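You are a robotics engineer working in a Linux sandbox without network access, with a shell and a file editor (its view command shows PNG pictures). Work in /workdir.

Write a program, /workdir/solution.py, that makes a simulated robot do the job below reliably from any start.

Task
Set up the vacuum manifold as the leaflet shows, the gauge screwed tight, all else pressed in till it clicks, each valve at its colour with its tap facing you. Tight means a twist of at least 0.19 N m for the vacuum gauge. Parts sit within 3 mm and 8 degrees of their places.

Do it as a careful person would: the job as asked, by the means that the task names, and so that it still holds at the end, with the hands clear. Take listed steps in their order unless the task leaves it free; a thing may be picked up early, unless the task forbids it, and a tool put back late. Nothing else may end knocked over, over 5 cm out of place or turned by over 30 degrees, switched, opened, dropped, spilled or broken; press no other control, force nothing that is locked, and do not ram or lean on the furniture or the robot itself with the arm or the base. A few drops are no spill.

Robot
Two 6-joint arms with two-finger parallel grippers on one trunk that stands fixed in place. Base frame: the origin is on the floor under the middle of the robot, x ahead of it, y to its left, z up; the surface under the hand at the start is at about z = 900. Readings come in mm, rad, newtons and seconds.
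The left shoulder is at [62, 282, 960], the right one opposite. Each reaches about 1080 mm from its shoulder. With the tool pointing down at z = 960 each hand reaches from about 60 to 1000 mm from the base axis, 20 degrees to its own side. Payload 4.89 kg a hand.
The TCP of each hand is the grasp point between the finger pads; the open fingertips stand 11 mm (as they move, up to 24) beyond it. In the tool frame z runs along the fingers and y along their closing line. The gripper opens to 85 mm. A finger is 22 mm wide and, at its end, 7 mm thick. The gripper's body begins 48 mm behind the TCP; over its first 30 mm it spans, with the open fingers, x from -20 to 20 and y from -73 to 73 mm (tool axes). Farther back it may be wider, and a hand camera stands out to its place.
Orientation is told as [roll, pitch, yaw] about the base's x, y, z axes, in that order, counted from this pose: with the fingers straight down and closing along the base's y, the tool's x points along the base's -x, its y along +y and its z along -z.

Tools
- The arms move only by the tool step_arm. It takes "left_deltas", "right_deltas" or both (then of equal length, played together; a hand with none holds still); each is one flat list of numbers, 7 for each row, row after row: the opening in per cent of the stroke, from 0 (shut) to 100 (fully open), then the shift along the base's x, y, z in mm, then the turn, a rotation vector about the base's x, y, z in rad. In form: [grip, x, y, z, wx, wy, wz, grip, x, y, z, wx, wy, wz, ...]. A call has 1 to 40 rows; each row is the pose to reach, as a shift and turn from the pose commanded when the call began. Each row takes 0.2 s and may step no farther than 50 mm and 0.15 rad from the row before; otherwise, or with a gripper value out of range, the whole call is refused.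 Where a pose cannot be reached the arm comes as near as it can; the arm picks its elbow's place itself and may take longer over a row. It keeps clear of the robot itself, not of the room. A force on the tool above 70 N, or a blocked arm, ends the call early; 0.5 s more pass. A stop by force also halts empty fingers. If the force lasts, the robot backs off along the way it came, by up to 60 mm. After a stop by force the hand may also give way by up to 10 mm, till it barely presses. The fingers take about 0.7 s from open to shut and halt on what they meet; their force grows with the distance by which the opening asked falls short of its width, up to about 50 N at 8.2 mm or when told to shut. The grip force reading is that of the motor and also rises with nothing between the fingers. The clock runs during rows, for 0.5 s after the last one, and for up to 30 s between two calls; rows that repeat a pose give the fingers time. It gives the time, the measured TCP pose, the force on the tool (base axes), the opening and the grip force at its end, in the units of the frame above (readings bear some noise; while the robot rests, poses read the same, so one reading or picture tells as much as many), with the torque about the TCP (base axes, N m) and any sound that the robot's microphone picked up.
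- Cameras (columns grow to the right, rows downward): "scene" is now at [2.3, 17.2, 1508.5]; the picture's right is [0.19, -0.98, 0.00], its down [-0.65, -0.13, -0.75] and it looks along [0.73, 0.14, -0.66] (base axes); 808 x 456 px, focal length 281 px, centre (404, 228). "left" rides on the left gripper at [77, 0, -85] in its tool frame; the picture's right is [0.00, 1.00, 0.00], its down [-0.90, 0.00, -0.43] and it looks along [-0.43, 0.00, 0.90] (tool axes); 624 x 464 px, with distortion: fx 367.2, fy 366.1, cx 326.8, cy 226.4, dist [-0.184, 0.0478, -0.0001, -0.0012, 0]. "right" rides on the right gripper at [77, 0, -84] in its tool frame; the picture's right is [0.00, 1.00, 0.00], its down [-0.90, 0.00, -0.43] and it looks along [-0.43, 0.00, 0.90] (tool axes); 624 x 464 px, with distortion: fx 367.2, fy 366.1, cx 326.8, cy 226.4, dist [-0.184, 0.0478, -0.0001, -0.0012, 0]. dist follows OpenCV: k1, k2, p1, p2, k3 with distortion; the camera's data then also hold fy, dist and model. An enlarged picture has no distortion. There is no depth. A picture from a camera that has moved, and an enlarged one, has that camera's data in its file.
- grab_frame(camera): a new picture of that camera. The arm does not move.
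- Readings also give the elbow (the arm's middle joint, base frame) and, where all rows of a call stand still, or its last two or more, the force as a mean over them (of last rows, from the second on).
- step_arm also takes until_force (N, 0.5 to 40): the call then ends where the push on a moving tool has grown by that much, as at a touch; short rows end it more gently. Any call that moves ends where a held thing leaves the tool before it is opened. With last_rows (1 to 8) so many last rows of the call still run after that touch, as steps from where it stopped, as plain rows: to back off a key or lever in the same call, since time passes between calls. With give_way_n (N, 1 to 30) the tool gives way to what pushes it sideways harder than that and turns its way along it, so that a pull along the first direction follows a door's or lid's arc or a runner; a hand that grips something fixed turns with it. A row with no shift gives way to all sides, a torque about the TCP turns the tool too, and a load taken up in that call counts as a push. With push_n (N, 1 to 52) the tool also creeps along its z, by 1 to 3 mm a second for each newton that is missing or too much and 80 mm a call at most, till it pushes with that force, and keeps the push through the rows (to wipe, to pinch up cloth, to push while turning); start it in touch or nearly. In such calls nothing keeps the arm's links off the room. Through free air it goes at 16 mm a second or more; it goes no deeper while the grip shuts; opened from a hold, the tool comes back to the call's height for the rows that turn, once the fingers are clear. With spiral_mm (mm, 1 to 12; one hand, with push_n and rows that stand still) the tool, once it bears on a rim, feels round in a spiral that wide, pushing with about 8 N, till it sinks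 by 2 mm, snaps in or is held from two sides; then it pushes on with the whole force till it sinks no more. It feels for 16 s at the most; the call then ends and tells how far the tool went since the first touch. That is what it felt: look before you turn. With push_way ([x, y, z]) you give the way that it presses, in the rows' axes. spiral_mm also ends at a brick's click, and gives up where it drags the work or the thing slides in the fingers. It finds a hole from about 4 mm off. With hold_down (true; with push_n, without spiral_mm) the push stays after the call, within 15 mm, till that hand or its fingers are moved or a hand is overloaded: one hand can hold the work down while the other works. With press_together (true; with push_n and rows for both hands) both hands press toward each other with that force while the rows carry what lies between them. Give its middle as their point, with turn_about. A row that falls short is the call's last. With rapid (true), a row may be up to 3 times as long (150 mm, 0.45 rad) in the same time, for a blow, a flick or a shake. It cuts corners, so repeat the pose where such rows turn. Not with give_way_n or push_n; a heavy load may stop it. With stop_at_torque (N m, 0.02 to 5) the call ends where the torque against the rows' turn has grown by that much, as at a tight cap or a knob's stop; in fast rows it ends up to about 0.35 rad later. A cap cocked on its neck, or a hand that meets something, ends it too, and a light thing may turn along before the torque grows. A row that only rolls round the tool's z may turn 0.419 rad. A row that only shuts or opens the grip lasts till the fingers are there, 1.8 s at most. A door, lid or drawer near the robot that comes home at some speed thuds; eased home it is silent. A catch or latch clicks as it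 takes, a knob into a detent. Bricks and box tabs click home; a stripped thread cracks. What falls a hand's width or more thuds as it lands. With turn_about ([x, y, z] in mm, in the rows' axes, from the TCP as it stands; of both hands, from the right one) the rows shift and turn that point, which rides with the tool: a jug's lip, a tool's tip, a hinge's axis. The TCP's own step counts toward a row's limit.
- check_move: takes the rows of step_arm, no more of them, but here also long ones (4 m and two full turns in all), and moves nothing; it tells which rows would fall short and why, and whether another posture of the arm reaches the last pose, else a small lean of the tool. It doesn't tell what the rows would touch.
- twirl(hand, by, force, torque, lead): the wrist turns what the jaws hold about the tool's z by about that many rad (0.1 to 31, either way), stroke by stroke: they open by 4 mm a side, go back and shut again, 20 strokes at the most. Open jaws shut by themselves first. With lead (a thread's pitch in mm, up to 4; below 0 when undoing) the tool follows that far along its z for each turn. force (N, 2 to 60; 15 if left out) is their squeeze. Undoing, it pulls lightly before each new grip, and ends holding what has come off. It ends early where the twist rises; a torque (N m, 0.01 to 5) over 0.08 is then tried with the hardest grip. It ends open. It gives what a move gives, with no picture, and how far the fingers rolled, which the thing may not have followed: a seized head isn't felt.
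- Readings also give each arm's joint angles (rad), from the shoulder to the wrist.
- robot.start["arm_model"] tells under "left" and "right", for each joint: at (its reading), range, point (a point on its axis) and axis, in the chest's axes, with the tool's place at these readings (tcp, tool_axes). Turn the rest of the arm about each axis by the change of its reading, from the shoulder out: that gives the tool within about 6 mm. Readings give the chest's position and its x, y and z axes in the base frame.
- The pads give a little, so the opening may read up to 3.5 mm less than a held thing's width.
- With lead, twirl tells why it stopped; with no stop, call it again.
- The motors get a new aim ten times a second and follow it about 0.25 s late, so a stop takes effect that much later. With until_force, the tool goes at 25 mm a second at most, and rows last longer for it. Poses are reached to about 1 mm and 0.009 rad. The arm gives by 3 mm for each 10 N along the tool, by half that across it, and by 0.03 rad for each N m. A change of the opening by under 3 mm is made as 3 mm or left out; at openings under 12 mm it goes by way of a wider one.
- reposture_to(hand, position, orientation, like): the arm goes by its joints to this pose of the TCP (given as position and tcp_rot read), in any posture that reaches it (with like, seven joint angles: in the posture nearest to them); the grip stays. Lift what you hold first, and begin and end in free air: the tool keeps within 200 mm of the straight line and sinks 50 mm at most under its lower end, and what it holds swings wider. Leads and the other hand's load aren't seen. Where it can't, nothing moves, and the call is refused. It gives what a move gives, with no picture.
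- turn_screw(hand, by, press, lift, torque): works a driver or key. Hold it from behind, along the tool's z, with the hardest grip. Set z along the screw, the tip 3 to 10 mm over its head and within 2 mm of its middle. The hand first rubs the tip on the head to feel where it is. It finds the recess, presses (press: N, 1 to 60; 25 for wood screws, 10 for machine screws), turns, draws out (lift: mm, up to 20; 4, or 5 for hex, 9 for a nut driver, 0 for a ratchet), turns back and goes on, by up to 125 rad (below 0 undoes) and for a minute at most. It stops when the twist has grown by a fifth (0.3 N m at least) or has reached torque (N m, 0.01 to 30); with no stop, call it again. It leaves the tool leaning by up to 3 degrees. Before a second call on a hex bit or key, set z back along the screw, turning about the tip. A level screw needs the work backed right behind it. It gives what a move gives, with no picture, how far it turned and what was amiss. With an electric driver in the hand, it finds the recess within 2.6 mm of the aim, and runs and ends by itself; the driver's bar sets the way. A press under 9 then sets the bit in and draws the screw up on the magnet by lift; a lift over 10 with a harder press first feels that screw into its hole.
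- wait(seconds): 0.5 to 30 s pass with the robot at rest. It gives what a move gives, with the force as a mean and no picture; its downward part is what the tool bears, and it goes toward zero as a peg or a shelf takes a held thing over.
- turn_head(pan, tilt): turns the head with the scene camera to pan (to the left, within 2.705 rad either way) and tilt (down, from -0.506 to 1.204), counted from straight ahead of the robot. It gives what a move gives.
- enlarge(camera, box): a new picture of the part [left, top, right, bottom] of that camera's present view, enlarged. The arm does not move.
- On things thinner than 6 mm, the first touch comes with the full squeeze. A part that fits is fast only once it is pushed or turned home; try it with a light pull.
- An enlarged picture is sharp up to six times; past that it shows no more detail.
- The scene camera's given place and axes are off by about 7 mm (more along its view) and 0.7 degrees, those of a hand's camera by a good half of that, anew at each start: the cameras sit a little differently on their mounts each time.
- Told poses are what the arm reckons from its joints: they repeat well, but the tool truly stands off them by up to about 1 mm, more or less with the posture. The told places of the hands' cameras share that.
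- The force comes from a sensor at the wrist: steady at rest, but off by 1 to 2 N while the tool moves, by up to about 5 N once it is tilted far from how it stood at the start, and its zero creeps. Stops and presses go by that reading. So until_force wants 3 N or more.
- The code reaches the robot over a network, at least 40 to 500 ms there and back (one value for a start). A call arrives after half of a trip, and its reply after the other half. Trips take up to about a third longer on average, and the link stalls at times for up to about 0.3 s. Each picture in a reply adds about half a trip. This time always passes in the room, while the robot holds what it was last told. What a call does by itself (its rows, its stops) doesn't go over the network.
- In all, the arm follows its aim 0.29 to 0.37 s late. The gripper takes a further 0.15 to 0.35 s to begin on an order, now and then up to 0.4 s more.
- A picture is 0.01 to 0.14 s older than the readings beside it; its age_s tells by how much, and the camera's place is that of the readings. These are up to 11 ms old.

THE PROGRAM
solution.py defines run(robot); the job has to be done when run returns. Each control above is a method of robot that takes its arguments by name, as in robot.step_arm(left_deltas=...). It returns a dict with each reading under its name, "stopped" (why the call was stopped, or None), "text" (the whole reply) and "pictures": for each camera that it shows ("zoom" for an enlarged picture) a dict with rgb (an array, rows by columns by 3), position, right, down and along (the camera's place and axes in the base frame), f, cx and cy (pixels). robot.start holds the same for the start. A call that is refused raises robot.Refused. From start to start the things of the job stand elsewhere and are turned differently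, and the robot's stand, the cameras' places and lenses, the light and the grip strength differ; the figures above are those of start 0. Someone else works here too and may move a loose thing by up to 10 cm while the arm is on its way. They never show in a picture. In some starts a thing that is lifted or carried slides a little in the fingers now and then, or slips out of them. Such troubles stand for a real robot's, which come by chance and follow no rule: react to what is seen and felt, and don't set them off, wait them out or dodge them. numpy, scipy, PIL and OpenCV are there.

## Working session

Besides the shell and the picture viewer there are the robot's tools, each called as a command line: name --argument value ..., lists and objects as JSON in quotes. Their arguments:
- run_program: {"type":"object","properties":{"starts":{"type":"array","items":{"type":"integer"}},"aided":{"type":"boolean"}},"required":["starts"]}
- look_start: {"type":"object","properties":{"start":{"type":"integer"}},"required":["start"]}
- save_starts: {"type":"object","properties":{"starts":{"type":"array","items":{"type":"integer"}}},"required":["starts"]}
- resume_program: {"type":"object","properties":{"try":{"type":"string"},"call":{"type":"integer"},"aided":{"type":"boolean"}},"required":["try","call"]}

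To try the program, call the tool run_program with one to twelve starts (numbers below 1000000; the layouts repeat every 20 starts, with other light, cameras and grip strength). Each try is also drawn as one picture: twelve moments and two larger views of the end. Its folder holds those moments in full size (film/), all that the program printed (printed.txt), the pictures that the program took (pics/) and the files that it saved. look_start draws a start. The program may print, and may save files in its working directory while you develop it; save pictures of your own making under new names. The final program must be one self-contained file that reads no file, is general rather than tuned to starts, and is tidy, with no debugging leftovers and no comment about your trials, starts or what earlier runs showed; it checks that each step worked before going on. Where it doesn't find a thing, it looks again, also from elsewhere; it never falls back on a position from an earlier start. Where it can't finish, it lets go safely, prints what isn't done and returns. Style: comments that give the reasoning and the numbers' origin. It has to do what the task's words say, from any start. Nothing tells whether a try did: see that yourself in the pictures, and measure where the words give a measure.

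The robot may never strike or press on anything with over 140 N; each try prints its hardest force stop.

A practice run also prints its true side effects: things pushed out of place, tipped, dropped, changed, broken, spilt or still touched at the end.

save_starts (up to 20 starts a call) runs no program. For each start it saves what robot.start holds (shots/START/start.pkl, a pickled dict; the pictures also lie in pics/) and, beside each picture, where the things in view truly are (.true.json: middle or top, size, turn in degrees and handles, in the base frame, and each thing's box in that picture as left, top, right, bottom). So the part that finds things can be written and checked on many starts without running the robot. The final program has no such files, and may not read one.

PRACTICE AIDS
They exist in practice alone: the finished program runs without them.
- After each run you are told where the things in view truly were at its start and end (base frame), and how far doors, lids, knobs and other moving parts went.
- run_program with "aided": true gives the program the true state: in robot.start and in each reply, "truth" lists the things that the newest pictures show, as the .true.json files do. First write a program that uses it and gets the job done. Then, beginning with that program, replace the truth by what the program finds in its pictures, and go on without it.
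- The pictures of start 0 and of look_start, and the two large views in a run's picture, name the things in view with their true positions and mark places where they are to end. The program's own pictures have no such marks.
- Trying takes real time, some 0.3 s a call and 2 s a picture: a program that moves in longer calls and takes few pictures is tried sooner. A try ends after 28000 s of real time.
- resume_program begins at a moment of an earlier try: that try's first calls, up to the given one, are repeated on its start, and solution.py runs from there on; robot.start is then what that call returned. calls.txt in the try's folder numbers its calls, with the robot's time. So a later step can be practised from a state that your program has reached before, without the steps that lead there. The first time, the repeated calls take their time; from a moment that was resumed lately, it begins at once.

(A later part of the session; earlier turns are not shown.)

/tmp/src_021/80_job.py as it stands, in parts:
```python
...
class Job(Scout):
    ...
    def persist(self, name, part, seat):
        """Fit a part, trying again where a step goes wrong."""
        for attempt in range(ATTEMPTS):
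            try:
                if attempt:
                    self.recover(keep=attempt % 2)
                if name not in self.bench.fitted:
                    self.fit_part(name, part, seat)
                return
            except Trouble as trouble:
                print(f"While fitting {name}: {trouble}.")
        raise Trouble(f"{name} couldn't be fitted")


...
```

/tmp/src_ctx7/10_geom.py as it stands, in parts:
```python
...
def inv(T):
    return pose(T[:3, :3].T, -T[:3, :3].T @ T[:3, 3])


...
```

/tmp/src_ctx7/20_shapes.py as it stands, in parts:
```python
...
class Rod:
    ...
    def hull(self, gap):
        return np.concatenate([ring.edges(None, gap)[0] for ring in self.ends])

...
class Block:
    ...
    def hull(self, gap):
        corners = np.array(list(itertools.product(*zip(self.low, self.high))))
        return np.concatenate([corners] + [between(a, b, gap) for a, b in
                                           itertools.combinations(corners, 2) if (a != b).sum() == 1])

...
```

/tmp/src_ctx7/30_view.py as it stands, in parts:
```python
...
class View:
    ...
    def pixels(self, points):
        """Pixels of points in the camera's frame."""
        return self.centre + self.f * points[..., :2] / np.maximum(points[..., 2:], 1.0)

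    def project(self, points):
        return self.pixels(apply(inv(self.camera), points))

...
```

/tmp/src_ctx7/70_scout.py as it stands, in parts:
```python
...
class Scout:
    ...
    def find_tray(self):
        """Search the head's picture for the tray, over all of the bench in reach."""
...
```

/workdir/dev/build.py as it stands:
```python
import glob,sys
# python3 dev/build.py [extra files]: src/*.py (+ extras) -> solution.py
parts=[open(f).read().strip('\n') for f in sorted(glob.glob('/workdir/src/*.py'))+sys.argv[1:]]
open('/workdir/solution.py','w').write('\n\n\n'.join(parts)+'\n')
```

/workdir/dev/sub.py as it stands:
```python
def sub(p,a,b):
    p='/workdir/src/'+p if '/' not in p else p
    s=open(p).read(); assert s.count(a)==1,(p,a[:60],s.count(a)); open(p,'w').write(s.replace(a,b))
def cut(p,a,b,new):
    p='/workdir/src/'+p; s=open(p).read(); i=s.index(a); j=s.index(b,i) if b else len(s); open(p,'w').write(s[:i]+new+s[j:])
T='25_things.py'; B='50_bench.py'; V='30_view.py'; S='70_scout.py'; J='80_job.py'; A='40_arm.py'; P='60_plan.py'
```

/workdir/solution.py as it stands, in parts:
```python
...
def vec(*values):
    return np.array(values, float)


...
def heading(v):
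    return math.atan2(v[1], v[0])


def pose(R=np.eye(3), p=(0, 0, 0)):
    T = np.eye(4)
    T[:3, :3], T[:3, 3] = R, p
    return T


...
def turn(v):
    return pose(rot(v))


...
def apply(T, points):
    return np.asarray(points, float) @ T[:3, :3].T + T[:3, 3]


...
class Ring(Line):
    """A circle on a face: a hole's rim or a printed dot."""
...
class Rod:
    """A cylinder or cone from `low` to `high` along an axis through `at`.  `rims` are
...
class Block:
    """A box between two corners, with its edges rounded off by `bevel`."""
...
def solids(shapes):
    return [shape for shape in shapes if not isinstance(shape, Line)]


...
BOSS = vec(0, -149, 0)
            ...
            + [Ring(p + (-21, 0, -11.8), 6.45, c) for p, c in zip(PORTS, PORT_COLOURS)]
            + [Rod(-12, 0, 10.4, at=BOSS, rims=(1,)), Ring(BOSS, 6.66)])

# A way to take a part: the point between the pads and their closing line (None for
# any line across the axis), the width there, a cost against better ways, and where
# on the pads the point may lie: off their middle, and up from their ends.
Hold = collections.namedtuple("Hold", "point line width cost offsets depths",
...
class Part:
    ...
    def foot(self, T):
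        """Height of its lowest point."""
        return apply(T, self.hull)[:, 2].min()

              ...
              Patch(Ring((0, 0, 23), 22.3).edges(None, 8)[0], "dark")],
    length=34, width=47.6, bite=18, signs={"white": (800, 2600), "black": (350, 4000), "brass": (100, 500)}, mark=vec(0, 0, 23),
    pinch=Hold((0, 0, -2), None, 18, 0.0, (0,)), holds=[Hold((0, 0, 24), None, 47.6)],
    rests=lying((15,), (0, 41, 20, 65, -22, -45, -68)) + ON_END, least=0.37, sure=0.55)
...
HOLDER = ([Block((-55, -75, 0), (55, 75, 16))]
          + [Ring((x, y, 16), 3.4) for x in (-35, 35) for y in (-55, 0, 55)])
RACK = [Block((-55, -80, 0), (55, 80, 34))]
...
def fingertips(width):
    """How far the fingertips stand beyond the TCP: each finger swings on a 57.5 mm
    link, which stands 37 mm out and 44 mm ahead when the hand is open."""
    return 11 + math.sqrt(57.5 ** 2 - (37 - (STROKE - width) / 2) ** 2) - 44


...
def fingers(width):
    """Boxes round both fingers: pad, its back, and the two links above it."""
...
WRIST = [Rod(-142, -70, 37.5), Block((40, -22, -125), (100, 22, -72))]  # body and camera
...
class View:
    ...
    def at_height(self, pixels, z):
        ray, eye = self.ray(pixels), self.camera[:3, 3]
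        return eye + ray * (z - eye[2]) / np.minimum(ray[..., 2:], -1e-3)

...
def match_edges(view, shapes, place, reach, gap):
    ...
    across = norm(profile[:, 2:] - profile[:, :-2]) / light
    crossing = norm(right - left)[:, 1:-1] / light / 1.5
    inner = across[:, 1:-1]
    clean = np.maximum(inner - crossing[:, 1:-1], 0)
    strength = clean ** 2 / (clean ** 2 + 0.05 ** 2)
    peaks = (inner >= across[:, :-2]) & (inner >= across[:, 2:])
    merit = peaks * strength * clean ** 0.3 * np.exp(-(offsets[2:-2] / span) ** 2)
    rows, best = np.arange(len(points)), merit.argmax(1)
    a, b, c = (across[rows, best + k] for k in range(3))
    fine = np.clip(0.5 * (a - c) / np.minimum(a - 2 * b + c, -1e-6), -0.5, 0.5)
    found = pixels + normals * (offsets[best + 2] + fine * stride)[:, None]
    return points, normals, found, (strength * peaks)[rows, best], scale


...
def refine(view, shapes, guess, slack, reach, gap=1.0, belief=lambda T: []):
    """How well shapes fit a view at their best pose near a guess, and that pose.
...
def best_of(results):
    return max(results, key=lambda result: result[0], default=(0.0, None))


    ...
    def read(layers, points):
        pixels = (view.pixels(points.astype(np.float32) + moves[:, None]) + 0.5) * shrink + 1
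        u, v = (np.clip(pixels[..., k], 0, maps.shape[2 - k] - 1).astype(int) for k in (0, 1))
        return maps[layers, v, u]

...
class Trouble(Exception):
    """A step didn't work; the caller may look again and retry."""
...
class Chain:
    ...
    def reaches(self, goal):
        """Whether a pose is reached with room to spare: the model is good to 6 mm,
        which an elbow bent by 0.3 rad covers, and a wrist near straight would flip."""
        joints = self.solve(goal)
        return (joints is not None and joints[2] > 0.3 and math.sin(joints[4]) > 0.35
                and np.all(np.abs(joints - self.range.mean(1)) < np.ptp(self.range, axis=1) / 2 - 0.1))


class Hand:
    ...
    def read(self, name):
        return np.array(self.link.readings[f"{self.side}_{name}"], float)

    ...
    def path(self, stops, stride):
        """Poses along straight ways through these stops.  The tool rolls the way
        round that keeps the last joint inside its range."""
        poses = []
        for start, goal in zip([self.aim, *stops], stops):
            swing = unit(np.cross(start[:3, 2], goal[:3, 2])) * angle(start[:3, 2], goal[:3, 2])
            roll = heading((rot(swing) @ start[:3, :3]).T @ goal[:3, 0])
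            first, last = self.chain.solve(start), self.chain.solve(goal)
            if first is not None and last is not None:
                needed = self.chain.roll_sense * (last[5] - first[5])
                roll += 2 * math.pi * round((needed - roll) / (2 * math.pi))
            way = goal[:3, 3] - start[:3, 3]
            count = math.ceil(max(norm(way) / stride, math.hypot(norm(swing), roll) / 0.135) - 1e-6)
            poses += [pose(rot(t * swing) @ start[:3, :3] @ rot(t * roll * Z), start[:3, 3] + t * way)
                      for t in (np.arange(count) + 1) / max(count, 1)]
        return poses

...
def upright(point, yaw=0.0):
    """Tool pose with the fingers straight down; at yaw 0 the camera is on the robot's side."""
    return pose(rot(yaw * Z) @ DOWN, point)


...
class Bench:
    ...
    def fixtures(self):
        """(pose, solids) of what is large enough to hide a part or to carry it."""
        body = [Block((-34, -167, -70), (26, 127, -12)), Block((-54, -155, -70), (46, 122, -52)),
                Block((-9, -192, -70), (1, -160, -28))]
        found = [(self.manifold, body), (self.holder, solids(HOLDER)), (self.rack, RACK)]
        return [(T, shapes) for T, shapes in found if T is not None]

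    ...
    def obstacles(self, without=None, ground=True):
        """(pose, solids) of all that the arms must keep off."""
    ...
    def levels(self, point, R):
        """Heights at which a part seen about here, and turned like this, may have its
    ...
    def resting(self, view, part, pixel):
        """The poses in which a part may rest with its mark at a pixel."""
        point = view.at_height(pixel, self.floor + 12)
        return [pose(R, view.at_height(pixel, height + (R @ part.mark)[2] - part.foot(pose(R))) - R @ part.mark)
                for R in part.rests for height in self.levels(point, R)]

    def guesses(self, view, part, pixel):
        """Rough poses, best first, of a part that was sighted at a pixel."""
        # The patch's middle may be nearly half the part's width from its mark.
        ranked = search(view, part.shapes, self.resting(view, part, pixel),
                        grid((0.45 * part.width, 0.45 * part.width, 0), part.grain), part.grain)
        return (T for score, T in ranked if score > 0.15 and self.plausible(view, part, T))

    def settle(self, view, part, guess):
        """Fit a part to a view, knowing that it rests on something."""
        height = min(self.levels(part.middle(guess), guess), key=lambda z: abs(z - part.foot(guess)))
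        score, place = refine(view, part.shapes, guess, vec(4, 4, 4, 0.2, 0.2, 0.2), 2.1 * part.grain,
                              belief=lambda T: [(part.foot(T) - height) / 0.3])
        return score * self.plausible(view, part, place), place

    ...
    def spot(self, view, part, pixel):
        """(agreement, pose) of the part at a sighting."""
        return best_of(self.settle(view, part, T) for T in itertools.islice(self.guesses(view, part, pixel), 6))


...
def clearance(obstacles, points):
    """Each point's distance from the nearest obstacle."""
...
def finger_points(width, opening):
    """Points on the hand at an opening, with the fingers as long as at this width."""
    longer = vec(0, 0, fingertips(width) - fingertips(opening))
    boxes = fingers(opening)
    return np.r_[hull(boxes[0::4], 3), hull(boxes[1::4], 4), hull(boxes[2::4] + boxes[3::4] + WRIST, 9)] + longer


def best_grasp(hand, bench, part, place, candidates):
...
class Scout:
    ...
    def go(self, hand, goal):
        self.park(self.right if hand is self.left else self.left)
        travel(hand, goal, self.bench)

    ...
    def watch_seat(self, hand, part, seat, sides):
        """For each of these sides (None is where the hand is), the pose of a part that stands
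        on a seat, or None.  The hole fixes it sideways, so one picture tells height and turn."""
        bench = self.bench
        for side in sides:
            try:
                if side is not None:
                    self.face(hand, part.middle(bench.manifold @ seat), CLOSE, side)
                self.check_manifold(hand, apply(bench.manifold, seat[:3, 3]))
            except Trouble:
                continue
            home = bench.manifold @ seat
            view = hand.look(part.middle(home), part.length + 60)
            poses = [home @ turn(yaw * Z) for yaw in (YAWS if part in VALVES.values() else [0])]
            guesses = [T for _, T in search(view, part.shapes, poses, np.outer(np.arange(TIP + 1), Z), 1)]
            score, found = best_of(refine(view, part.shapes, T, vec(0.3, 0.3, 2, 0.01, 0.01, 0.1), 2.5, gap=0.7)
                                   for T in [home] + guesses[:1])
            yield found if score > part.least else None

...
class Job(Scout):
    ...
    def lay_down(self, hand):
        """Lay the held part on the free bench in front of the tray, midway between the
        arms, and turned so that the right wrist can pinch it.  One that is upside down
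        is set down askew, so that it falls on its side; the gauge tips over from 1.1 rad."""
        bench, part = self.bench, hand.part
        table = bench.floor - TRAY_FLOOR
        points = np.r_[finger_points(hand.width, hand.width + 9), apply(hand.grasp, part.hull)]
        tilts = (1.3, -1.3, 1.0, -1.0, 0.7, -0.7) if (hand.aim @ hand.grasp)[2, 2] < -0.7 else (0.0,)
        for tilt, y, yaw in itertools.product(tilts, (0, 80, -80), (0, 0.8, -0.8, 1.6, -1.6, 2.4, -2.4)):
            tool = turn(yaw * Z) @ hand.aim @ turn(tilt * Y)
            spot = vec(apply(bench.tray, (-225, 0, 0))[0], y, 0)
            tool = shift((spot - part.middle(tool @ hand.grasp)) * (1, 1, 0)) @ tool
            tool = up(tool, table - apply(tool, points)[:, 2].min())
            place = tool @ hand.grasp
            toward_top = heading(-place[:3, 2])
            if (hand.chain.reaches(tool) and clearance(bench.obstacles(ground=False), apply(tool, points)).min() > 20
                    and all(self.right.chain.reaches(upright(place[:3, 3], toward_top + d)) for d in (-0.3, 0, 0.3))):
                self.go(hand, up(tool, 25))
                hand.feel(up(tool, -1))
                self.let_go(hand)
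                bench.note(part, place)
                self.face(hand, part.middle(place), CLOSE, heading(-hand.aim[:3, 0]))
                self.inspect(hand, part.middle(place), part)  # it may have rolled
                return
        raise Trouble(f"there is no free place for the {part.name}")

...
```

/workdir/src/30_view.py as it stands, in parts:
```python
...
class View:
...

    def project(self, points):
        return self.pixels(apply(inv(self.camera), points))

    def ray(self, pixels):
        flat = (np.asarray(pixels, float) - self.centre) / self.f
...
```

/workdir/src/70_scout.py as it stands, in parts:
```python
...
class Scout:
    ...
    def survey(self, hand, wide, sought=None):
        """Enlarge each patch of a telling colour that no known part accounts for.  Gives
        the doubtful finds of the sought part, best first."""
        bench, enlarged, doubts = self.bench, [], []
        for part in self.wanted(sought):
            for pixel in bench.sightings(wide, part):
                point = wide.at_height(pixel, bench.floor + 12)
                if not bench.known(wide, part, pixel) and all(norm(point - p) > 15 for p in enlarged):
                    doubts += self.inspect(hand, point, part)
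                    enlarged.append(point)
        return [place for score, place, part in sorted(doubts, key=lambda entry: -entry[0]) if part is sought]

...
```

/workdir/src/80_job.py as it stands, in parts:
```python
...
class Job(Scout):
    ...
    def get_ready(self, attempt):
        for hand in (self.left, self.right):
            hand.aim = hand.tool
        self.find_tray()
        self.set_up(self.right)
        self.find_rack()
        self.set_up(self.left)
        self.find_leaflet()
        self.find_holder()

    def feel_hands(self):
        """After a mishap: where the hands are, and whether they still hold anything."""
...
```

View /workdir/v/a.png

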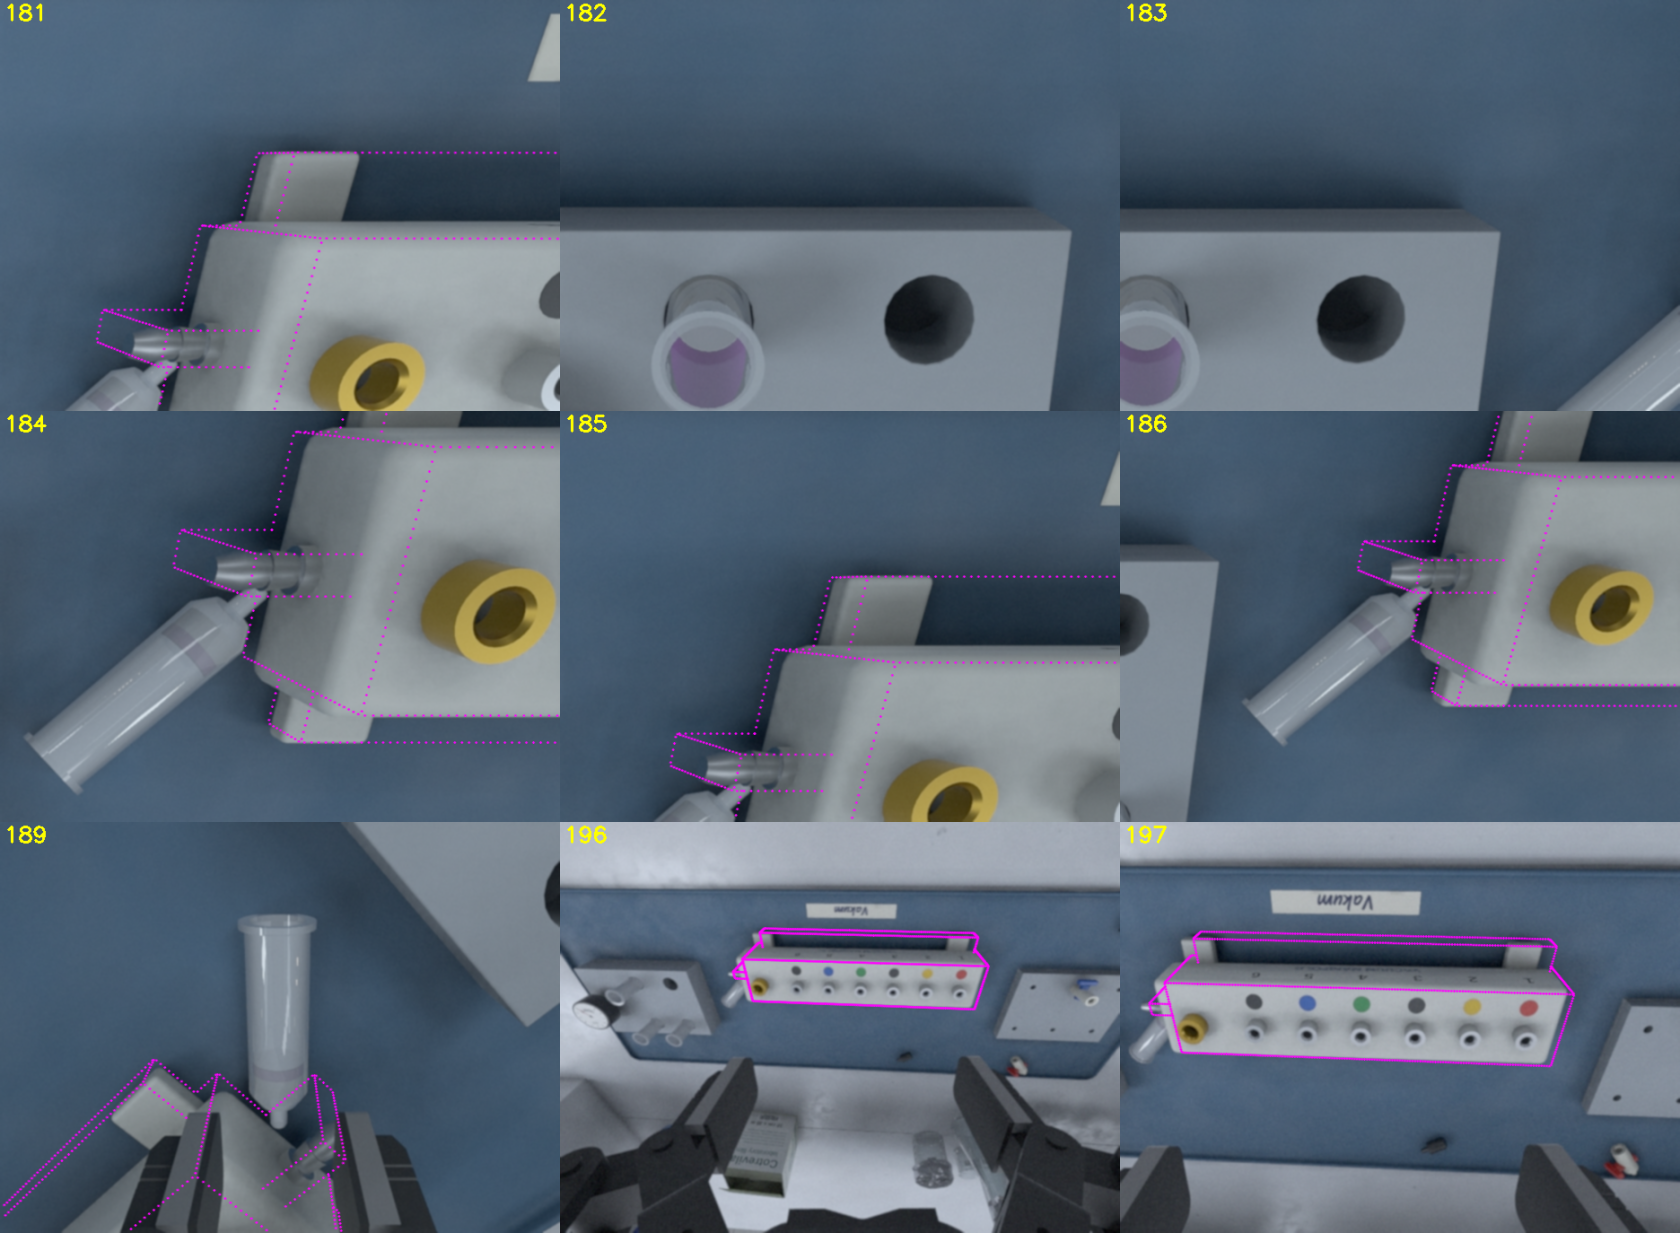

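```bash
cd /workdir && cat > src/00_doc.py <<'EOF'
"""Set up the vacuum manifold in the leaflet's order: gauge, stoppers, valves, columns.

Seeing.  The cameras give no depth, so each thing is a small model of rods and blocks whose
edges are fitted to enlarged pictures.  The hand cameras are first calibrated on their own
finger pads and on the manifold.

Fetching.  A standing part is taken round its top.  A lying one is pinched at its tip by the
right hand and passed to the left, which then has it round its top as well.

Fastening.  Over its seat, the held part and the manifold are seen by the same camera, so that
most errors drop out.  The tip is felt into its hole.  Push fits are pressed till they click;
the gauge is turned till the wrist reads the twist.  A last look checks height and turn.

Mishaps.  A check that fails raises Trouble.  The step then begins again with a fresh look at
the whole bench, which also finds what has been moved or dropped.
"""
EOF
cat > /tmp/e2.py <<'EOF'
exec(open('/workdir/dev/sub.py').read())
sub(B,'''        body = [Block((-34, -167, -70), (26, 127, -12)), Block((-54, -155, -70), (46, 122, -52)),
                Block((-9, -192, -70), (1, -160, -28))]
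        found = [(self.manifold, body), (self.holder, solids(HOLDER)), (self.rack, RACK)]
''','''        found = [(self.manifold, MANIFOLD_BULK), (self.holder, solids(HOLDER)), (self.rack, RACK)]
''')
sub(T,'''            + [Rod(-12, 0, 10.4, at=BOSS, rims=(1,)), Ring(BOSS, 6.66)])
''','''            + [Rod(-12, 0, 10.4, at=BOSS, rims=(1,)), Ring(BOSS, 6.66)])
# Boxes round its body, its feet and its hose barb.
MANIFOLD_BULK = [Block((-34, -169, -70), (27, 127, -12)), Block((-54, -155, -70), (46, 122, -52)),
                 Block((-9, -192, -70), (1, -160, -28))]
''')
EOF
python3 /tmp/e2.py; python3 dev/build.py; awk '{l=length($0); if(l>120)a++; if(l>110)b++; if(l>100)c++} END{print a,b,c,NR}' solution.py; awk 'length($0)>110{print FILENAME":"FNR": "length($0)}' src/*.py; grep -rn "drawn" src | head; grep -h -i "hardest\|force stop" runs/02[3-9]*/*.txt | sort | uniq -c | head -20; ls runs/024_start45
```

```text
1 7 59 2017
src/25_things.py:113: 128
src/50_bench.py:143: 112
src/50_bench.py:183: 112
src/60_plan.py:105: 113
src/70_scout.py:281: 112
src/80_job.py:105: 117
src/80_job.py:106: 118
src/60_plan.py:9:    """A tool pose drawn back along its fingers."""
src/60_plan.py:24:    """T, drawn toward the arm's foot as far as the arm needs."""
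src/20_shapes.py:107:    def __init__(self, low, high, bevel=0.0, colour=None, drawn=True):
src/20_shapes.py:109:        self.bevel, self.colour, self.drawn = bevel, colour, drawn
src/20_shapes.py:116:        for k, si, sj in itertools.product(range(3 * self.drawn), (-1, 1), (-1, 1)):
calls.txt
dbg.pkl
film
film.png
log.txt
pics
printed.txt
s108.pkl
s156.pkl
s179.pkl
s230.pkl
s279.pkl
s329.pkl
s369.pkl
s39.pkl
s390.pkl
s412.pkl
s59.pkl
solution.py
```

```bash
cd /workdir && cat > /tmp/e3.py <<'EOF'
exec(open('/workdir/dev/sub.py').read())
SH='20_shapes.py'
sub(SH,'colour=None, drawn=True):','colour=None):')
sub(SH,'self.bevel, self.colour, self.drawn = bevel, colour, drawn','self.bevel, self.colour = bevel, colour')
sub(SH,'range(3 * self.drawn)','range(3)')
sub(T,'''    length=34, width=47.6, bite=18, signs={"white": (800, 2600), "black": (350, 4000), "brass": (100, 500)}, mark=vec(0, 0, 23),
''','''    length=34, width=47.6, bite=18, mark=vec(0, 0, 23),
    signs={"white": (800, 2600), "black": (350, 4000), "brass": (100, 500)},
''')
sub(B,'''        return [pose(R, view.at_height(pixel, height + (R @ part.mark)[2] - part.foot(pose(R))) - R @ part.mark)
                for R in part.rests for height in self.levels(point, R)]
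''','''        poses = []
        for R in part.rests:
            mark = R @ part.mark
            poses += [pose(R, view.at_height(pixel, height + mark[2] - part.foot(pose(R))) - mark)
                      for height in self.levels(point, R)]
        return poses
''')
sub(B,'''        return best_of(self.settle(view, part, T) for T in itertools.islice(self.guesses(view, part, pixel), 6))
''','''        guesses = itertools.islice(self.guesses(view, part, pixel), 6)
        return best_of(self.settle(view, part, T) for T in guesses)
''')
sub(P,'''    longer = vec(0, 0, fingertips(width) - fingertips(opening))
    boxes = fingers(opening)
    return np.r_[hull(boxes[0::4], 3), hull(boxes[1::4], 4), hull(boxes[2::4] + boxes[3::4] + WRIST, 9)] + longer
''','''    boxes = fingers(opening)
    points = np.r_[hull(boxes[0::4], 3), hull(boxes[1::4], 4), hull(boxes[2::4] + boxes[3::4] + WRIST, 9)]
    return points + (fingertips(width) - fingertips(opening)) * Z
''')
sub(S,'''            score, found = best_of(refine(view, part.shapes, T, vec(0.3, 0.3, 2, 0.01, 0.01, 0.1), 2.5, gap=0.7)
                                   for T in [home] + guesses[:1])
''','''            slack = vec(0.3, 0.3, 2, 0.01, 0.01, 0.1)
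            score, found = best_of(refine(view, part.shapes, T, slack, 2.5, gap=0.7)
                                   for T in [home] + guesses[:1])
''')
sub(J,'''            toward_top = heading(-place[:3, 2])
            if (hand.chain.reaches(tool) and clearance(bench.obstacles(ground=False), apply(tool, points)).min() > 20
                    and all(self.right.chain.reaches(upright(place[:3, 3], toward_top + d)) for d in (-0.3, 0, 0.3))):
''','''            room = clearance(bench.obstacles(ground=False), apply(tool, points)).min()
            # The part may roll a little as it is let go.
            next_tools = [upright(place[:3, 3], heading(-place[:3, 2]) + roll) for roll in (-0.3, 0, 0.3)]
            if room > 20 and hand.chain.reaches(tool) and all(map(self.right.chain.reaches, next_tools)):
''')
EOF
python3 /tmp/e3.py; python3 dev/build.py; cat > dev/lint.py <<'EOF'
import ast,re,collections,builtins
s=open('/workdir/solution.py').read(); t=ast.parse(s)
used=collections.Counter()
for n in ast.walk(t):
    if isinstance(n,ast.Name) and isinstance(n.ctx,ast.Load): used[n.id]+=1
    if isinstance(n,ast.Attribute) and isinstance(n.ctx,ast.Load): used[n.attr]+=1
for n in ast.walk(t):
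    if isinstance(n,(ast.FunctionDef,ast.ClassDef)) and not used[n.name] and not n.name.startswith('__'): print('unused def',n.name)
    if isinstance(n,ast.Attribute) and isinstance(n.ctx,ast.Store) and not used[n.attr]: print('unused attr',n.attr)
    if isinstance(n,ast.Name) and isinstance(n.ctx,ast.Store) and not used[n.id] and n.id!='_': print('unused name',n.id,n.lineno)
    if isinstance(n,ast.Import):
        for a in n.names:
            if not used[a.asname or a.name]: print('unused import',a.name)
    if isinstance(n,ast.FunctionDef):
        loads={m.id for m in ast.walk(n) if isinstance(m,ast.Name) and isinstance(m.ctx,ast.Load)}
        for a in n.args.args:
            if a.arg not in loads and a.arg!='self': print('unused arg',n.name,a.arg)
        for m in ast.walk(n):
            if isinstance(m,ast.Name) and isinstance(m.ctx,ast.Store) and m.id not in loads and m.id!='_': print('unused local',n.name,m.id)
stored={n.id for n in ast.walk(t) if isinstance(n,ast.Name) and isinstance(n.ctx,ast.Store)}|{n.name for n in ast.walk(t) if isinstance(n,(ast.FunctionDef,ast.ClassDef))}|{a.arg for n in ast.walk(t) if isinstance(n,ast.arguments) for a in n.args+[x for x in (n.vararg,n.kwarg) if x]}|{a.asname or a.name for n in ast.walk(t) if isinstance(n,(ast.Import,ast.ImportFrom)) for a in n.names}|{n.name for n in ast.walk(t) if isinstance(n,ast.ExceptHandler)}
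for n in ast.walk(t):
    if isinstance(n,ast.Name) and n.id not in stored and not hasattr(builtins,n.id): print('undefined',n.id,n.lineno)
print('max line',max(map(len,s.split('\n'))),'lines',s.count('\n'), 'triple blank',len(re.findall('\n\n\n\n',s)))
EOF
python3 dev/lint.py; head -34 solution.py | tail -20; grep -n "stopped in\|70 N" runs/02[34]*/log.txt | grep -v touch | cut -c1-220 | head -12
```

```text
unused def run
unused arg edges eye
unused arg edges eye
unused arg edges eye
unused arg edges gap
unused def project
unused local survey score
unused arg get_ready attempt
max line 110 lines 2025 triple blank 0
the whole bench, which also finds what has been moved or dropped.
"""


import collections
import contextlib
import functools
import itertools
import math
import re

import cv2
import numpy as np
from scipy.spatial.transform import Rotation

# ---------------------------------------------------------------------------
# Geometry.  A pose is a 4 x 4 matrix; lengths are mm, angles rad.
# ---------------------------------------------------------------------------
X, Y, Z = np.eye(3)
DOWN = np.diag([-1.0, 1.0, -1.0])  # the tool's axes at roll = pitch = yaw = 0
runs/023_start43/log.txt:238:303  702.8      . step_arm left stopped in row 2 (left hand): the force on the tool passed its limit at 70  ['heard: snap'] [711.4, 174.6, 1007.0] [-2.9, 0.4, 1.2]
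runs/024_start46/log.txt:259:331  761.3     . step_arm right stopped in row 7 (right hand): the held thing left the tool; the commanded  [] [496.3, 21.1, 986.0] [0.0, 0.1, -1.0]
runs/024_start46/log.txt:260:331  761.3   !! the right arm was stopped: stopped in row 7 (right hand): the held thing left the tool; the commanded pose is now the measured one
runs/024_start46/log.txt:261:With the valve in port 5: the right arm was stopped: stopped in row 7 (right hand): the held thing left the tool; the commanded pose is now the measured one.
runs/024_start47/log.txt:295:382  891.5      . step_arm left stopped in row 2 (left hand): the force on the tool passed its limit at 70  ['heard: snap'] [611.8, 35.6, 1008.6] [-0.6, -0.7, 1.5]
runs/024_start48/log.txt:137:165  460.7      . step_arm left stopped in row 11 (left hand): the held thing left the tool; the commanded  [] [585.8, 8.8, 1016.9] [-0.3, -0.8, 0.4]
runs/024_start48/log.txt:138:165  460.7    !! the left arm was stopped: stopped in row 11 (left hand): the held thing left the tool; the commanded pose is now the measured one
runs/024_start48/log.txt:139:With the valve in port 1: the left arm was stopped: stopped in row 11 (left hand): the held thing left the tool; the commanded pose is now the measured one.
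runs/024_start49/log.txt:191:249  559.2      . step_arm left stopped in row 2 (left hand): the held thing left the tool; the commanded p [] [622.2, 430.3, 940.5] [-0.9, 0.2, 2.2]
runs/024_start52/log.txt:155:207  511.5      . step_arm left stopped in row 2 (left hand): the force on the tool passed its limit at 70  ['heard: snap'] [711.3, 194.5, 1007.2] [-2.9, 0.4, 2.2]
```

```bash
cd /workdir && grep -n "\.project(" -r src dev/*.py | head -5; cat > /tmp/e4.py <<'EOF'
exec(open('/workdir/dev/sub.py').read())
sub(V,'''    def project(self, points):
        return self.pixels(apply(inv(self.camera), points))

''','')
sub(S,'return [place for score, place, part in sorted(doubts','return [place for _, place, part in sorted(doubts')
sub(J,'''        for hand in (self.left, self.right):
            hand.aim = hand.tool
        self.find_tray()
''','''        if attempt:
            self.feel_hands()
        self.find_tray()
''')
EOF
python3 /tmp/e4.py; python3 dev/build.py; python3 dev/lint.py; cat runs/023_start43/printed.txt | head; sed -n 300,305p runs/023_start43/calls.txt | cut -c1-400; grep -h "press .*!" runs/02[3-9]*/log.txt | cut -c1-200; grep -h "press .* valve" runs/02[7-9]*/log.txt | cut -c1-160 | head -12
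```

```text
dev/g2.py:22:    u=v.project(f['T'][:3,3]).astype(int); im=draw(v,[(STOPPER.shapes,inv(v.camera)@f['T'])],gap=2,gamma=.6); im=cv2.copyMakeBorder(im,100,100,100,100,0)[u[1]:u[1]+200,u[0]:u[0]+200]
unused def run
unused arg edges eye
unused arg edges eye
unused arg edges eye
unused arg edges gap
max line 110 lines 2022 triple blank 0
 76  241.2    !! the stopper isn't where it was
cpu 83
300 699.2 s step_arm
301 700.4 s step_arm
302 701.6 s step_arm
303 702.8 s step_arm
304 704.0 s step_arm
305 705.5 s step_arm
383  892.7     press blue valve 7.0:6 6.4:12 5.3:16 4.5:24 3.7:29 -0.2:2*! -0.2:1
208  512.7     press red valve 7.8:6 6.7:12 5.7:16 5.1:22 4.6:27 0.2:2*! 0.2:3
291  579.2     press green valve 7.1:6 6.4:11 5.3:16 4.3:23 3.8:26 -0.3:1*! -0.3:1
282  741.6     press red valve 7.4:7 6.3:13 5.1:19 4.3:24 3.0:30 -0.5:1*! -0.5:2
434 1114.1     press blue valve 6.9:7 5.9:12 4.6:18 3.8:23 3.1:28 -0.5:1*! -0.5:0
252  667.7     press red valve 7.6:6 7.1:14 5.4:20 5.0:24 0.5:22* 0.5:1
276  719.7     press yellow valve 7.5:9 6.4:13 5.3:19 5.0:24 4.1:31 0.0:29* 0.0:1
300  770.5     press green valve 7.6:7 6.9:12 5.5:18 5.0:24 4.1:29 0.2:29* 0.2:1
350  893.6     press blue valve 7.1:7 6.2:12 4.8:18 4.2:23 3.3:28 -0.3:28* -0.3:1
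214  440.7     press red valve 6.1:6 5.1:11 4.0:16 1.4:17 -0.4:22* -0.4:0
267  539.5     press yellow valve 7.0:7 6.0:12 5.1:16 4.3:22 3.5:27 3.2:32 -1.0:32* -0.9:-0
291  579.2     press green valve 7.1:6 6.4:11 5.3:16 4.3:23 3.8:26 -0.3:1*! -0.3:1
340  677.6     press blue valve 6.3:6 5.3:11 4.6:16 3.6:21 -0.2:21* -0.2:-0
907 1718.3     press red valve 8.2:7 6.3:11 5.8:15 4.8:21 0.6:21* 0.6:1
956 1815.0     press yellow valve 6.6:6 5.9:12 5.1:16 3.9:21 0.2:21* 0.2:1
1006 1919.5     press green valve 7.0:6 6.1:11 5.0:16 4.1:22 0.2:20* 0.3:0
1060 2038.5     press blue valve 7.4:6 6.7:12 5.7:17 4.9:22 4.5:26 -0.0:25* -0.0:0
```

```bash
cd /workdir && python3 dev/build.py dev/wrap.py && python3 -c "import ast;ast.parse(open('solution.py').read())"
```

```text
(no output)
```

run_program --starts '[55,56,57,58,59,60,73]'

```text
start 55: the program ran to its end; ended at 1057 s after 474 calls; force stops 0; side effects: none; picture: runs/030_start55/film.png
truly, at the start (base frame, mm): vacuum gauge middle [807.0, -248.0, 950.0], turned -90.0 degrees; luer stopper middle [902.0, 378.0, 911.0], turned 97.0 degrees; luer stopper middle [839.0, 148.0, 911.0], turned -30.0 degrees; red luer valve middle [903.0, 426.0, 912.0], turned -108.0 degrees; yellow luer valve middle [706.0, 461.0, 912.0], turned -146.0 degrees; green luer valve middle [891.0, 475.0, 912.0], turned -155.0 degrees; blue luer valve middle [730.0, 383.0, 912.0], turned -80.0 degrees; binding column middle [772.0, -140.0, 942.0], turned -90.0 degrees; binding column middle [772.0, -190.0, 942.0], turned -90.0 degrees; binding column middle [842.0, -140.0, 942.0], turned -90.0 degrees; binding column middle [842.0, -190.0, 942.0], turned -90.0 degrees; vacuum manifold middle [757.0, 108.0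, 934.0], turned -90.0 degrees; valve holder middle [807.0, 410.0, 912.0], turned -90.0 degrees; column holder middle [807.0, -190.0, 921.0], turned -90.0 degrees; manifold tray middle [807.0, 110.0, 906.0], turned -90.0 degrees
truly, at the end (base frame, mm): vacuum gauge middle [761.0, -5.0, 977.0], turned -90.0 degrees; luer stopper middle [761.0, 44.0, 969.0], turned -76.0 degrees; luer stopper middle [761.0, 164.0, 969.0], turned -105.0 degrees; red luer valve middle [757.0, 244.0, 976.0], turned -88.0 degrees; yellow luer valve middle [757.0, 204.0, 976.0], turned -88.0 degrees; green luer valve middle [757.0, 124.0, 975.0], turned -88.0 degrees; blue luer valve middle [757.0, 84.0, 976.0], turned -89.0 degrees; binding column middle [761.0, 245.0, 1022.0], turned -94.0 degrees; binding column middle [761.0, 85.0, 1022.0], turned -91.0 degrees; binding column middle [761.0, 204.0, 1022.0], turned -46.0 degrees; binding column middle [761.0, 124.0, 1022.0], turned -91.0 degrees
truly, parts that move: rear unit fourth drawer slides from 0 (shut) to 300 (open) mm: 0 at the start, 0 to 0 on the way, 0 at the end; film box flap turns from 0 (shut) to 120 (open) degrees: 16 at the start, 16 to 16 on the way, 16 at the end

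cpu 58

start 56: the program ran to its end; ended at 1017 s after 468 calls; force stops 0; side effects: none; picture: runs/030_start56/film.png
truly, at the start (base frame, mm): vacuum gauge middle [707.0, -298.0, 950.0], turned -90.0 degrees; luer stopper middle [708.0, 277.0, 911.0], turned -149.0 degrees; luer stopper middle [633.0, 300.0, 911.0], turned -102.0 degrees; red luer valve middle [776.0, 297.0, 916.0], turned 47.0 degrees; yellow luer valve middle [694.0, 452.0, 912.0], turned -102.0 degrees; green luer valve middle [788.0, 419.0, 912.0], turned 98.0 degrees; blue luer valve middle [620.0, 368.0, 912.0], turned -106.0 degrees; binding column middle [672.0, -190.0, 942.0], turned -90.0 degrees; binding column middle [672.0, -240.0, 942.0], turned -90.0 degrees; binding column middle [742.0, -190.0, 942.0], turned -90.0 degrees; binding column middle [742.0, -240.0, 942.0], turned -90.0 degrees; vacuum manifold middle [657.0, 58.0, 934.0], turned -90.0 degrees; valve holder middle [707.0, 360.0, 912.0], turned -90.0 degrees; column holder middle [707.0, -240.0, 921.0], turned -90.0 degrees; manifold tray middle [707.0, 60.0, 906.0], turned -90.0 degrees
truly, at the end (base frame, mm): vacuum gauge middle [661.0, -55.0, 977.0], turned -90.0 degrees; luer stopper middle [659.0, 114.0, 969.0], turned -75.0 degrees; luer stopper middle [661.0, -6.0, 969.0], turned -102.0 degrees; red luer valve middle [654.0, 194.0, 975.0], turned -89.0 degrees; yellow luer valve middle [654.0, 154.0, 976.0], turned -87.0 degrees; green luer valve middle [655.0, 74.0, 975.0], turned -89.0 degrees; blue luer valve middle [656.0, 34.0, 976.0], turned -88.0 degrees; binding column middle [658.0, 194.0, 1022.0], turned -89.0 degrees; binding column middle [661.0, 34.0,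 1022.0], turned -89.0 degrees; binding column middle [660.0, 74.0, 1022.0], turned -89.0 degrees; binding column middle [659.0, 154.0, 1022.0], turned -119.0 degrees; valve holder middle [707.0, 360.0, 912.0], turned -90.0 degrees; column holder middle [707.0, -240.0, 921.0], turned -90.0 degrees
truly, parts that move: rear unit fourth drawer slides from 0 (shut) to 300 (open) mm: 0 at the start, 0 to 0 on the way, 0 at the end; film box flap turns from 0 (shut) to 120 (open) degrees: 16 at the start, 16 to 16 on the way, 16 at the end

cpu 78

start 57: the program ran to its end; ended at 1014 s after 480 calls; force stops 0; side effects: none; picture: runs/030_start57/film.png
truly, at the start (base frame, mm): vacuum gauge middle [657.0, -298.0, 950.0], turned -90.0 degrees; luer stopper middle [790.0, 158.0, 911.0], turned 146.0 degrees; luer stopper middle [714.0, 232.0, 911.0], turned 133.0 degrees; red luer valve middle [766.0, 305.0, 912.0], turned -80.0 degrees; yellow luer valve middle [653.0, 456.0, 912.0], turned 147.0 degrees; green luer valve middle [750.0, 456.0, 912.0], turned -159.0 degrees; blue luer valve middle [580.0, 349.0, 912.0], turned -77.0 degrees; binding column middle [622.0, -190.0, 942.0], turned -90.0 degrees; binding column middle [622.0, -240.0, 942.0], turned -90.0 degrees; binding column middle [692.0, -190.0, 942.0], turned -90.0 degrees; binding column middle [692.0, -240.0, 942.0], turned -90.0 degrees; column holder middle [657.0, -240.0, 921.0], turned -90.0 degrees; vacuum manifold middle [607.0, 58.0, 934.0], turned -90.0 degrees; valve holder middle [657.0, 360.0, 912.0], turned -90.0 degrees; manifold tray middle [657.0, 60.0, 906.0], turned -90.0 degrees
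truly, at the end (base frame, mm): vacuum gauge middle [611.0, -54.0, 977.0], turned -90.0 degrees; luer stopper middle [611.0, -5.0, 969.0], turned -70.0 degrees; luer stopper middle [611.0, 115.0, 969.0], turned -76.0 degrees; red luer valve middle [607.0, 195.0, 975.0], turned -90.0 degrees; yellow luer valve middle [607.0, 155.0, 975.0], turned -86.0 degrees; green luer valve middle [607.0, 75.0, 975.0], turned -89.0 degrees; blue luer valve middle [607.0, 35.0, 975.0], turned -90.0 degrees; binding column middle [611.0, 195.0, 1022.0], turned -88.0 degrees; binding column middle [612.0, 35.0, 1022.0], turned -90.0 degrees; binding column middle [611.0, 155.0, 1022.0], turned -118.0 degrees; binding column middle [611.0, 75.0, 1022.0], turned -90.0 degrees; valve holder middle [657.0, 360.0, 912.0], turned -90.0 degrees; column holder middle [657.0, -240.0, 921.0], turned -90.0 degrees
truly, parts that move: film box flap turns from 0 (shut) to 120 (open) degrees: 16 at the start, 16 to 16 on the way, 16 at the end

cpu 92

start 58: the program ran to its end; ended at 1017 s after 476 calls; force stops 1, the hardest at 70 N; side effects: none; picture: runs/030_start58/film.png
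truly, at the start (base frame, mm): vacuum gauge middle [757.0, -298.0, 950.0], turned -90.0 degrees; luer stopper middle [837.0, 188.0, 911.0], turned 25.0 degrees; luer stopper middle [673.0, 333.0, 911.0], turned -135.0 degrees; red luer valve middle [798.0, 263.0, 912.0], turned 167.0 degrees; yellow luer valve middle [651.0, 396.0, 912.0], turned 54.0 degrees; green luer valve middle [829.0, 399.0, 912.0], turned -165.0 degrees; blue luer valve middle [658.0, 301.0, 912.0], turned 103.0 degrees; binding column middle [722.0, -190.0, 942.0], turned -90.0 degrees; binding column middle [722.0, -240.0, 942.0], turned -90.0 degrees; binding column middle [792.0, -190.0, 942.0], turned -90.0 degrees; binding column middle [792.0, -240.0, 942.0], turned -90.0 degrees; vacuum manifold middle [707.0, 58.0, 934.0], turned -90.0 degrees; column holder middle [757.0, -240.0, 921.0], turned -90.0 degrees; valve holder middle [757.0, 360.0, 912.0], turned -90.0 degrees; manifold tray middle [757.0, 60.0, 906.0], turned -90.0 degrees
truly, at the end (base frame, mm): vacuum gauge middle [711.0, -54.0, 977.0], turned -90.0 degrees; luer stopper middle [711.0, -5.0, 969.0], turned -68.0 degrees; luer stopper middle [711.0, 115.0, 969.0], turned -111.0 degrees; red luer valve middle [707.0, 195.0, 975.0], turned -90.0 degrees; yellow luer valve middle [707.0, 155.0, 975.0], turned -87.0 degrees; green luer valve middle [707.0, 75.0, 975.0], turned -88.0 degrees; blue luer valve middle [707.0, 35.0, 975.0], turned -87.0 degrees; binding column middle [711.0, 155.0, 1022.0], turned -29.0 degrees; binding column middle [711.0, 35.0, 1022.0], turned -90.0 degrees; binding column middle [711.0, 75.0, 1022.0], turned -90.0 degrees; binding column middle [712.0, 195.0, 1022.0], turned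 -74.0 degrees
truly, parts that move: rear unit fourth drawer slides from 0 (shut) to 300 (open) mm: 0 at the start, 0 to 0 on the way, 0 at the end; film box flap turns from 0 (shut) to 120 (open) degrees: 16 at the start, 16 to 16 on the way, 16 at the end

cpu 96

start 59: the program ran to its end; ended at 2131 s after 957 calls; force stops 0; side effects: vac stopper2 on the floor; picture: runs/030_start59/film.png
truly, at the start (base frame, mm): vacuum gauge middle [707.0, -298.0, 950.0], turned -90.0 degrees; luer stopper middle [810.0, 43.0, 911.0], turned -97.0 degrees; luer stopper middle [582.0, 121.0, 911.0], turned -49.0 degrees; red luer valve middle [785.0, 392.0, 912.0], turned -70.0 degrees; yellow luer valve middle [692.0, 470.0, 918.0], turned -113.0 degrees; green luer valve middle [745.0, 477.0, 918.0], turned -59.0 degrees; blue luer valve middle [619.0, 441.0, 912.0], turned 120.0 degrees; binding column middle [672.0, -190.0, 942.0], turned -90.0 degrees; binding column middle [672.0, -240.0, 942.0], turned -90.0 degrees; binding column middle [742.0, -190.0, 942.0], turned -90.0 degrees; binding column middle [742.0, -240.0, 942.0], turned -90.0 degrees; column holder middle [707.0, -240.0, 921.0], turned -90.0 degrees; vacuum manifold middle [657.0, 58.0, 934.0], turned -90.0 degrees
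truly, at the end (base frame, mm): vacuum gauge middle [660.0, -54.0, 977.0], turned -90.0 degrees; luer stopper middle [661.0, 115.0, 969.0], turned -82.0 degrees; luer stopper middle [327.0, -393.0, 7.0], turned -168.0 degrees; red luer valve middle [785.0, 392.0, 912.0], turned -70.0 degrees; yellow luer valve middle [692.0, 470.0, 918.0], turned -113.0 degrees; green luer valve middle [746.0, 477.0, 918.0], turned -57.0 degrees; blue luer valve middle [619.0, 441.0, 912.0], turned 120.0 degrees; binding column middle [672.0, -190.0, 942.0], turned -90.0 degrees; binding column middle [672.0, -240.0, 942.0], turned -90.0 degrees; binding column middle [742.0, -190.0, 942.0], turned -90.0 degrees; binding column middle [742.0, -240.0, 942.0], turned -90.0 degrees; valve holder middle [707.0, 360.0, 912.0], turned -90.0 degrees; column holder middle [707.0, -240.0, 921.0], turned -90.0 degrees
truly, parts that move: rear unit fourth drawer slides from 0 (shut) to 300 (open) mm: 0 at the start, 0 to 0 on the way, 0 at the end; film box flap turns from 0 (shut) to 120 (open) degrees: 16 at the start, 16 to 16 on the way, 16 at the end
215  565.8    !! no stopper was found
364  906.1    !! no stopper was found
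512 1227.6    !! no stopper was found
661 1530.7    !! no stopper was found
802 1807.6    !! no stopper was found
956 2122.3    !! no stopper was found
Stopped, as the stopper in port 6 went wrong 6 times.  Not done: the stopper in port 6, the valve in port 1, the valve i
cpu 1038

start 60: the program ran to its end; ended at 998 s after 444 calls; force stops 0; side effects: none; picture: runs/030_start60/film.png
truly, at the start (base frame, mm): vacuum gauge middle [657.0, -248.0, 950.0], turned -90.0 degrees; luer stopper middle [635.0, 515.0, 911.0], turned 25.0 degrees; luer stopper middle [709.0, 73.0, 911.0], turned -106.0 degrees; red luer valve middle [661.0, 306.0, 912.0], turned -45.0 degrees; yellow luer valve middle [617.0, 465.0, 931.0], turned -90.0 degrees; green luer valve middle [687.0, 465.0, 931.0], turned -90.0 degrees; blue luer valve middle [557.0, 349.0, 912.0], turned 72.0 degrees; binding column middle [622.0, -140.0, 942.0], turned -90.0 degrees; binding column middle [622.0, -190.0, 942.0], turned -90.0 degrees; binding column middle [692.0, -140.0, 942.0], turned -90.0 degrees; binding column middle [692.0, -190.0, 942.0], turned -90.0 degrees; vacuum manifold middle [607.0, 108.0, 934.0], turned -90.0 degrees; valve holder middle [657.0, 410.0, 912.0], turned -90.0 degrees; manifold tray middle [657.0, 110.0, 906.0], turned -90.0 degrees; column holder middle [657.0, -190.0, 921.0], turned -90.0 degrees
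truly, at the end (base frame, mm): vacuum gauge middle [611.0, -4.0, 977.0], turned -90.0 degrees; luer stopper middle [611.0, 45.0, 969.0], turned -74.0 degrees; luer stopper middle [612.0, 165.0, 969.0], turned -106.0 degrees; red luer valve middle [607.0, 244.0, 975.0], turned -87.0 degrees; yellow luer valve middle [607.0, 205.0, 975.0], turned -90.0 degrees; green luer valve middle [607.0, 124.0, 976.0], turned -88.0 degrees; blue luer valve middle [607.0, 85.0, 976.0], turned -88.0 degrees; binding column middle [612.0, 205.0, 1022.0], turned -61.0 degrees; binding column middle [611.0, 85.0, 1022.0], turned -91.0 degrees; binding column middle [611.0, 125.0, 1022.0], turned -90.0 degrees; binding column middle [612.0, 245.0, 1022.0], turned -91.0 degrees; valve holder middle [657.0, 410.0, 912.0], turned -90.0 degrees; column holder middle [657.0, -190.0, 921.0], turned -90.0 degrees; vacuum manifold middle [607.0, 108.0, 934.0], turned -90.0 degrees
truly, parts that move: rear unit fourth drawer slides from 0 (shut) to 300 (open) mm: 0 at the start, 0 to 0 on the way, 0 at the end; film box flap turns from 0 (shut) to 120 (open) degrees: 16 at the start, 16 to 16 on the way, 16 at the end
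 92  266.2    !! the fingers didn't shut on the stopper as they should
cpu 85

start 73: the program ran to its end; ended at 995 s after 456 calls; force stops 0; side effects: none; picture: runs/030_start73/film.png
truly, at the start (base frame, mm): vacuum gauge middle [857.0, -248.0, 950.0], turned -90.0 degrees; luer stopper middle [969.0, 200.0, 911.0], turned -9.0 degrees; luer stopper middle [737.0, 435.0, 911.0], turned 53.0 degrees; red luer valve middle [982.0, 395.0, 912.0], turned 134.0 degrees; yellow luer valve middle [831.0, 511.0, 915.0], turned -63.0 degrees; green luer valve middle [884.0, 562.0, 908.0], turned 91.0 degrees; blue luer valve middle [817.0, 410.0, 931.0], turned -90.0 degrees; binding column middle [822.0, -140.0, 942.0], turned -90.0 degrees; binding column middle [822.0, -190.0, 942.0], turned -90.0 degrees; binding column middle [892.0, -140.0, 942.0], turned -90.0 degrees; binding column middle [892.0, -190.0, 942.0], turned -90.0 degrees
truly, at the end (base frame, mm): vacuum gauge middle [810.0, -5.0, 977.0], turned -91.0 degrees; luer stopper middle [810.0, 44.0, 969.0], turned -77.0 degrees; luer stopper middle [812.0, 164.0, 969.0], turned -80.0 degrees; red luer valve middle [808.0, 245.0, 976.0], turned -90.0 degrees; yellow luer valve middle [808.0, 204.0, 975.0], turned -90.0 degrees; green luer valve middle [807.0, 125.0, 976.0], turned -94.0 degrees; blue luer valve middle [806.0, 85.0, 975.0], turned -90.0 degrees; binding column middle [812.0, 245.0, 1022.0], turned -45.0 degrees; binding column middle [811.0, 84.0, 1022.0], turned -99.0 degrees; binding column middle [811.0, 124.0, 1022.0], turned -91.0 degrees; binding column middle [812.0, 204.0, 1022.0], turned -61.0 degrees
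truly, parts that move: rear unit fourth drawer slides from 0 (shut) to 300 (open) mm: 0 at the start, 0 to 0 on the way, 0 at the end; film box flap turns from 0 (shut) to 120 (open) degrees: 16 at the start, 16 to 16 on the way, 16 at the end

cpu 107
```

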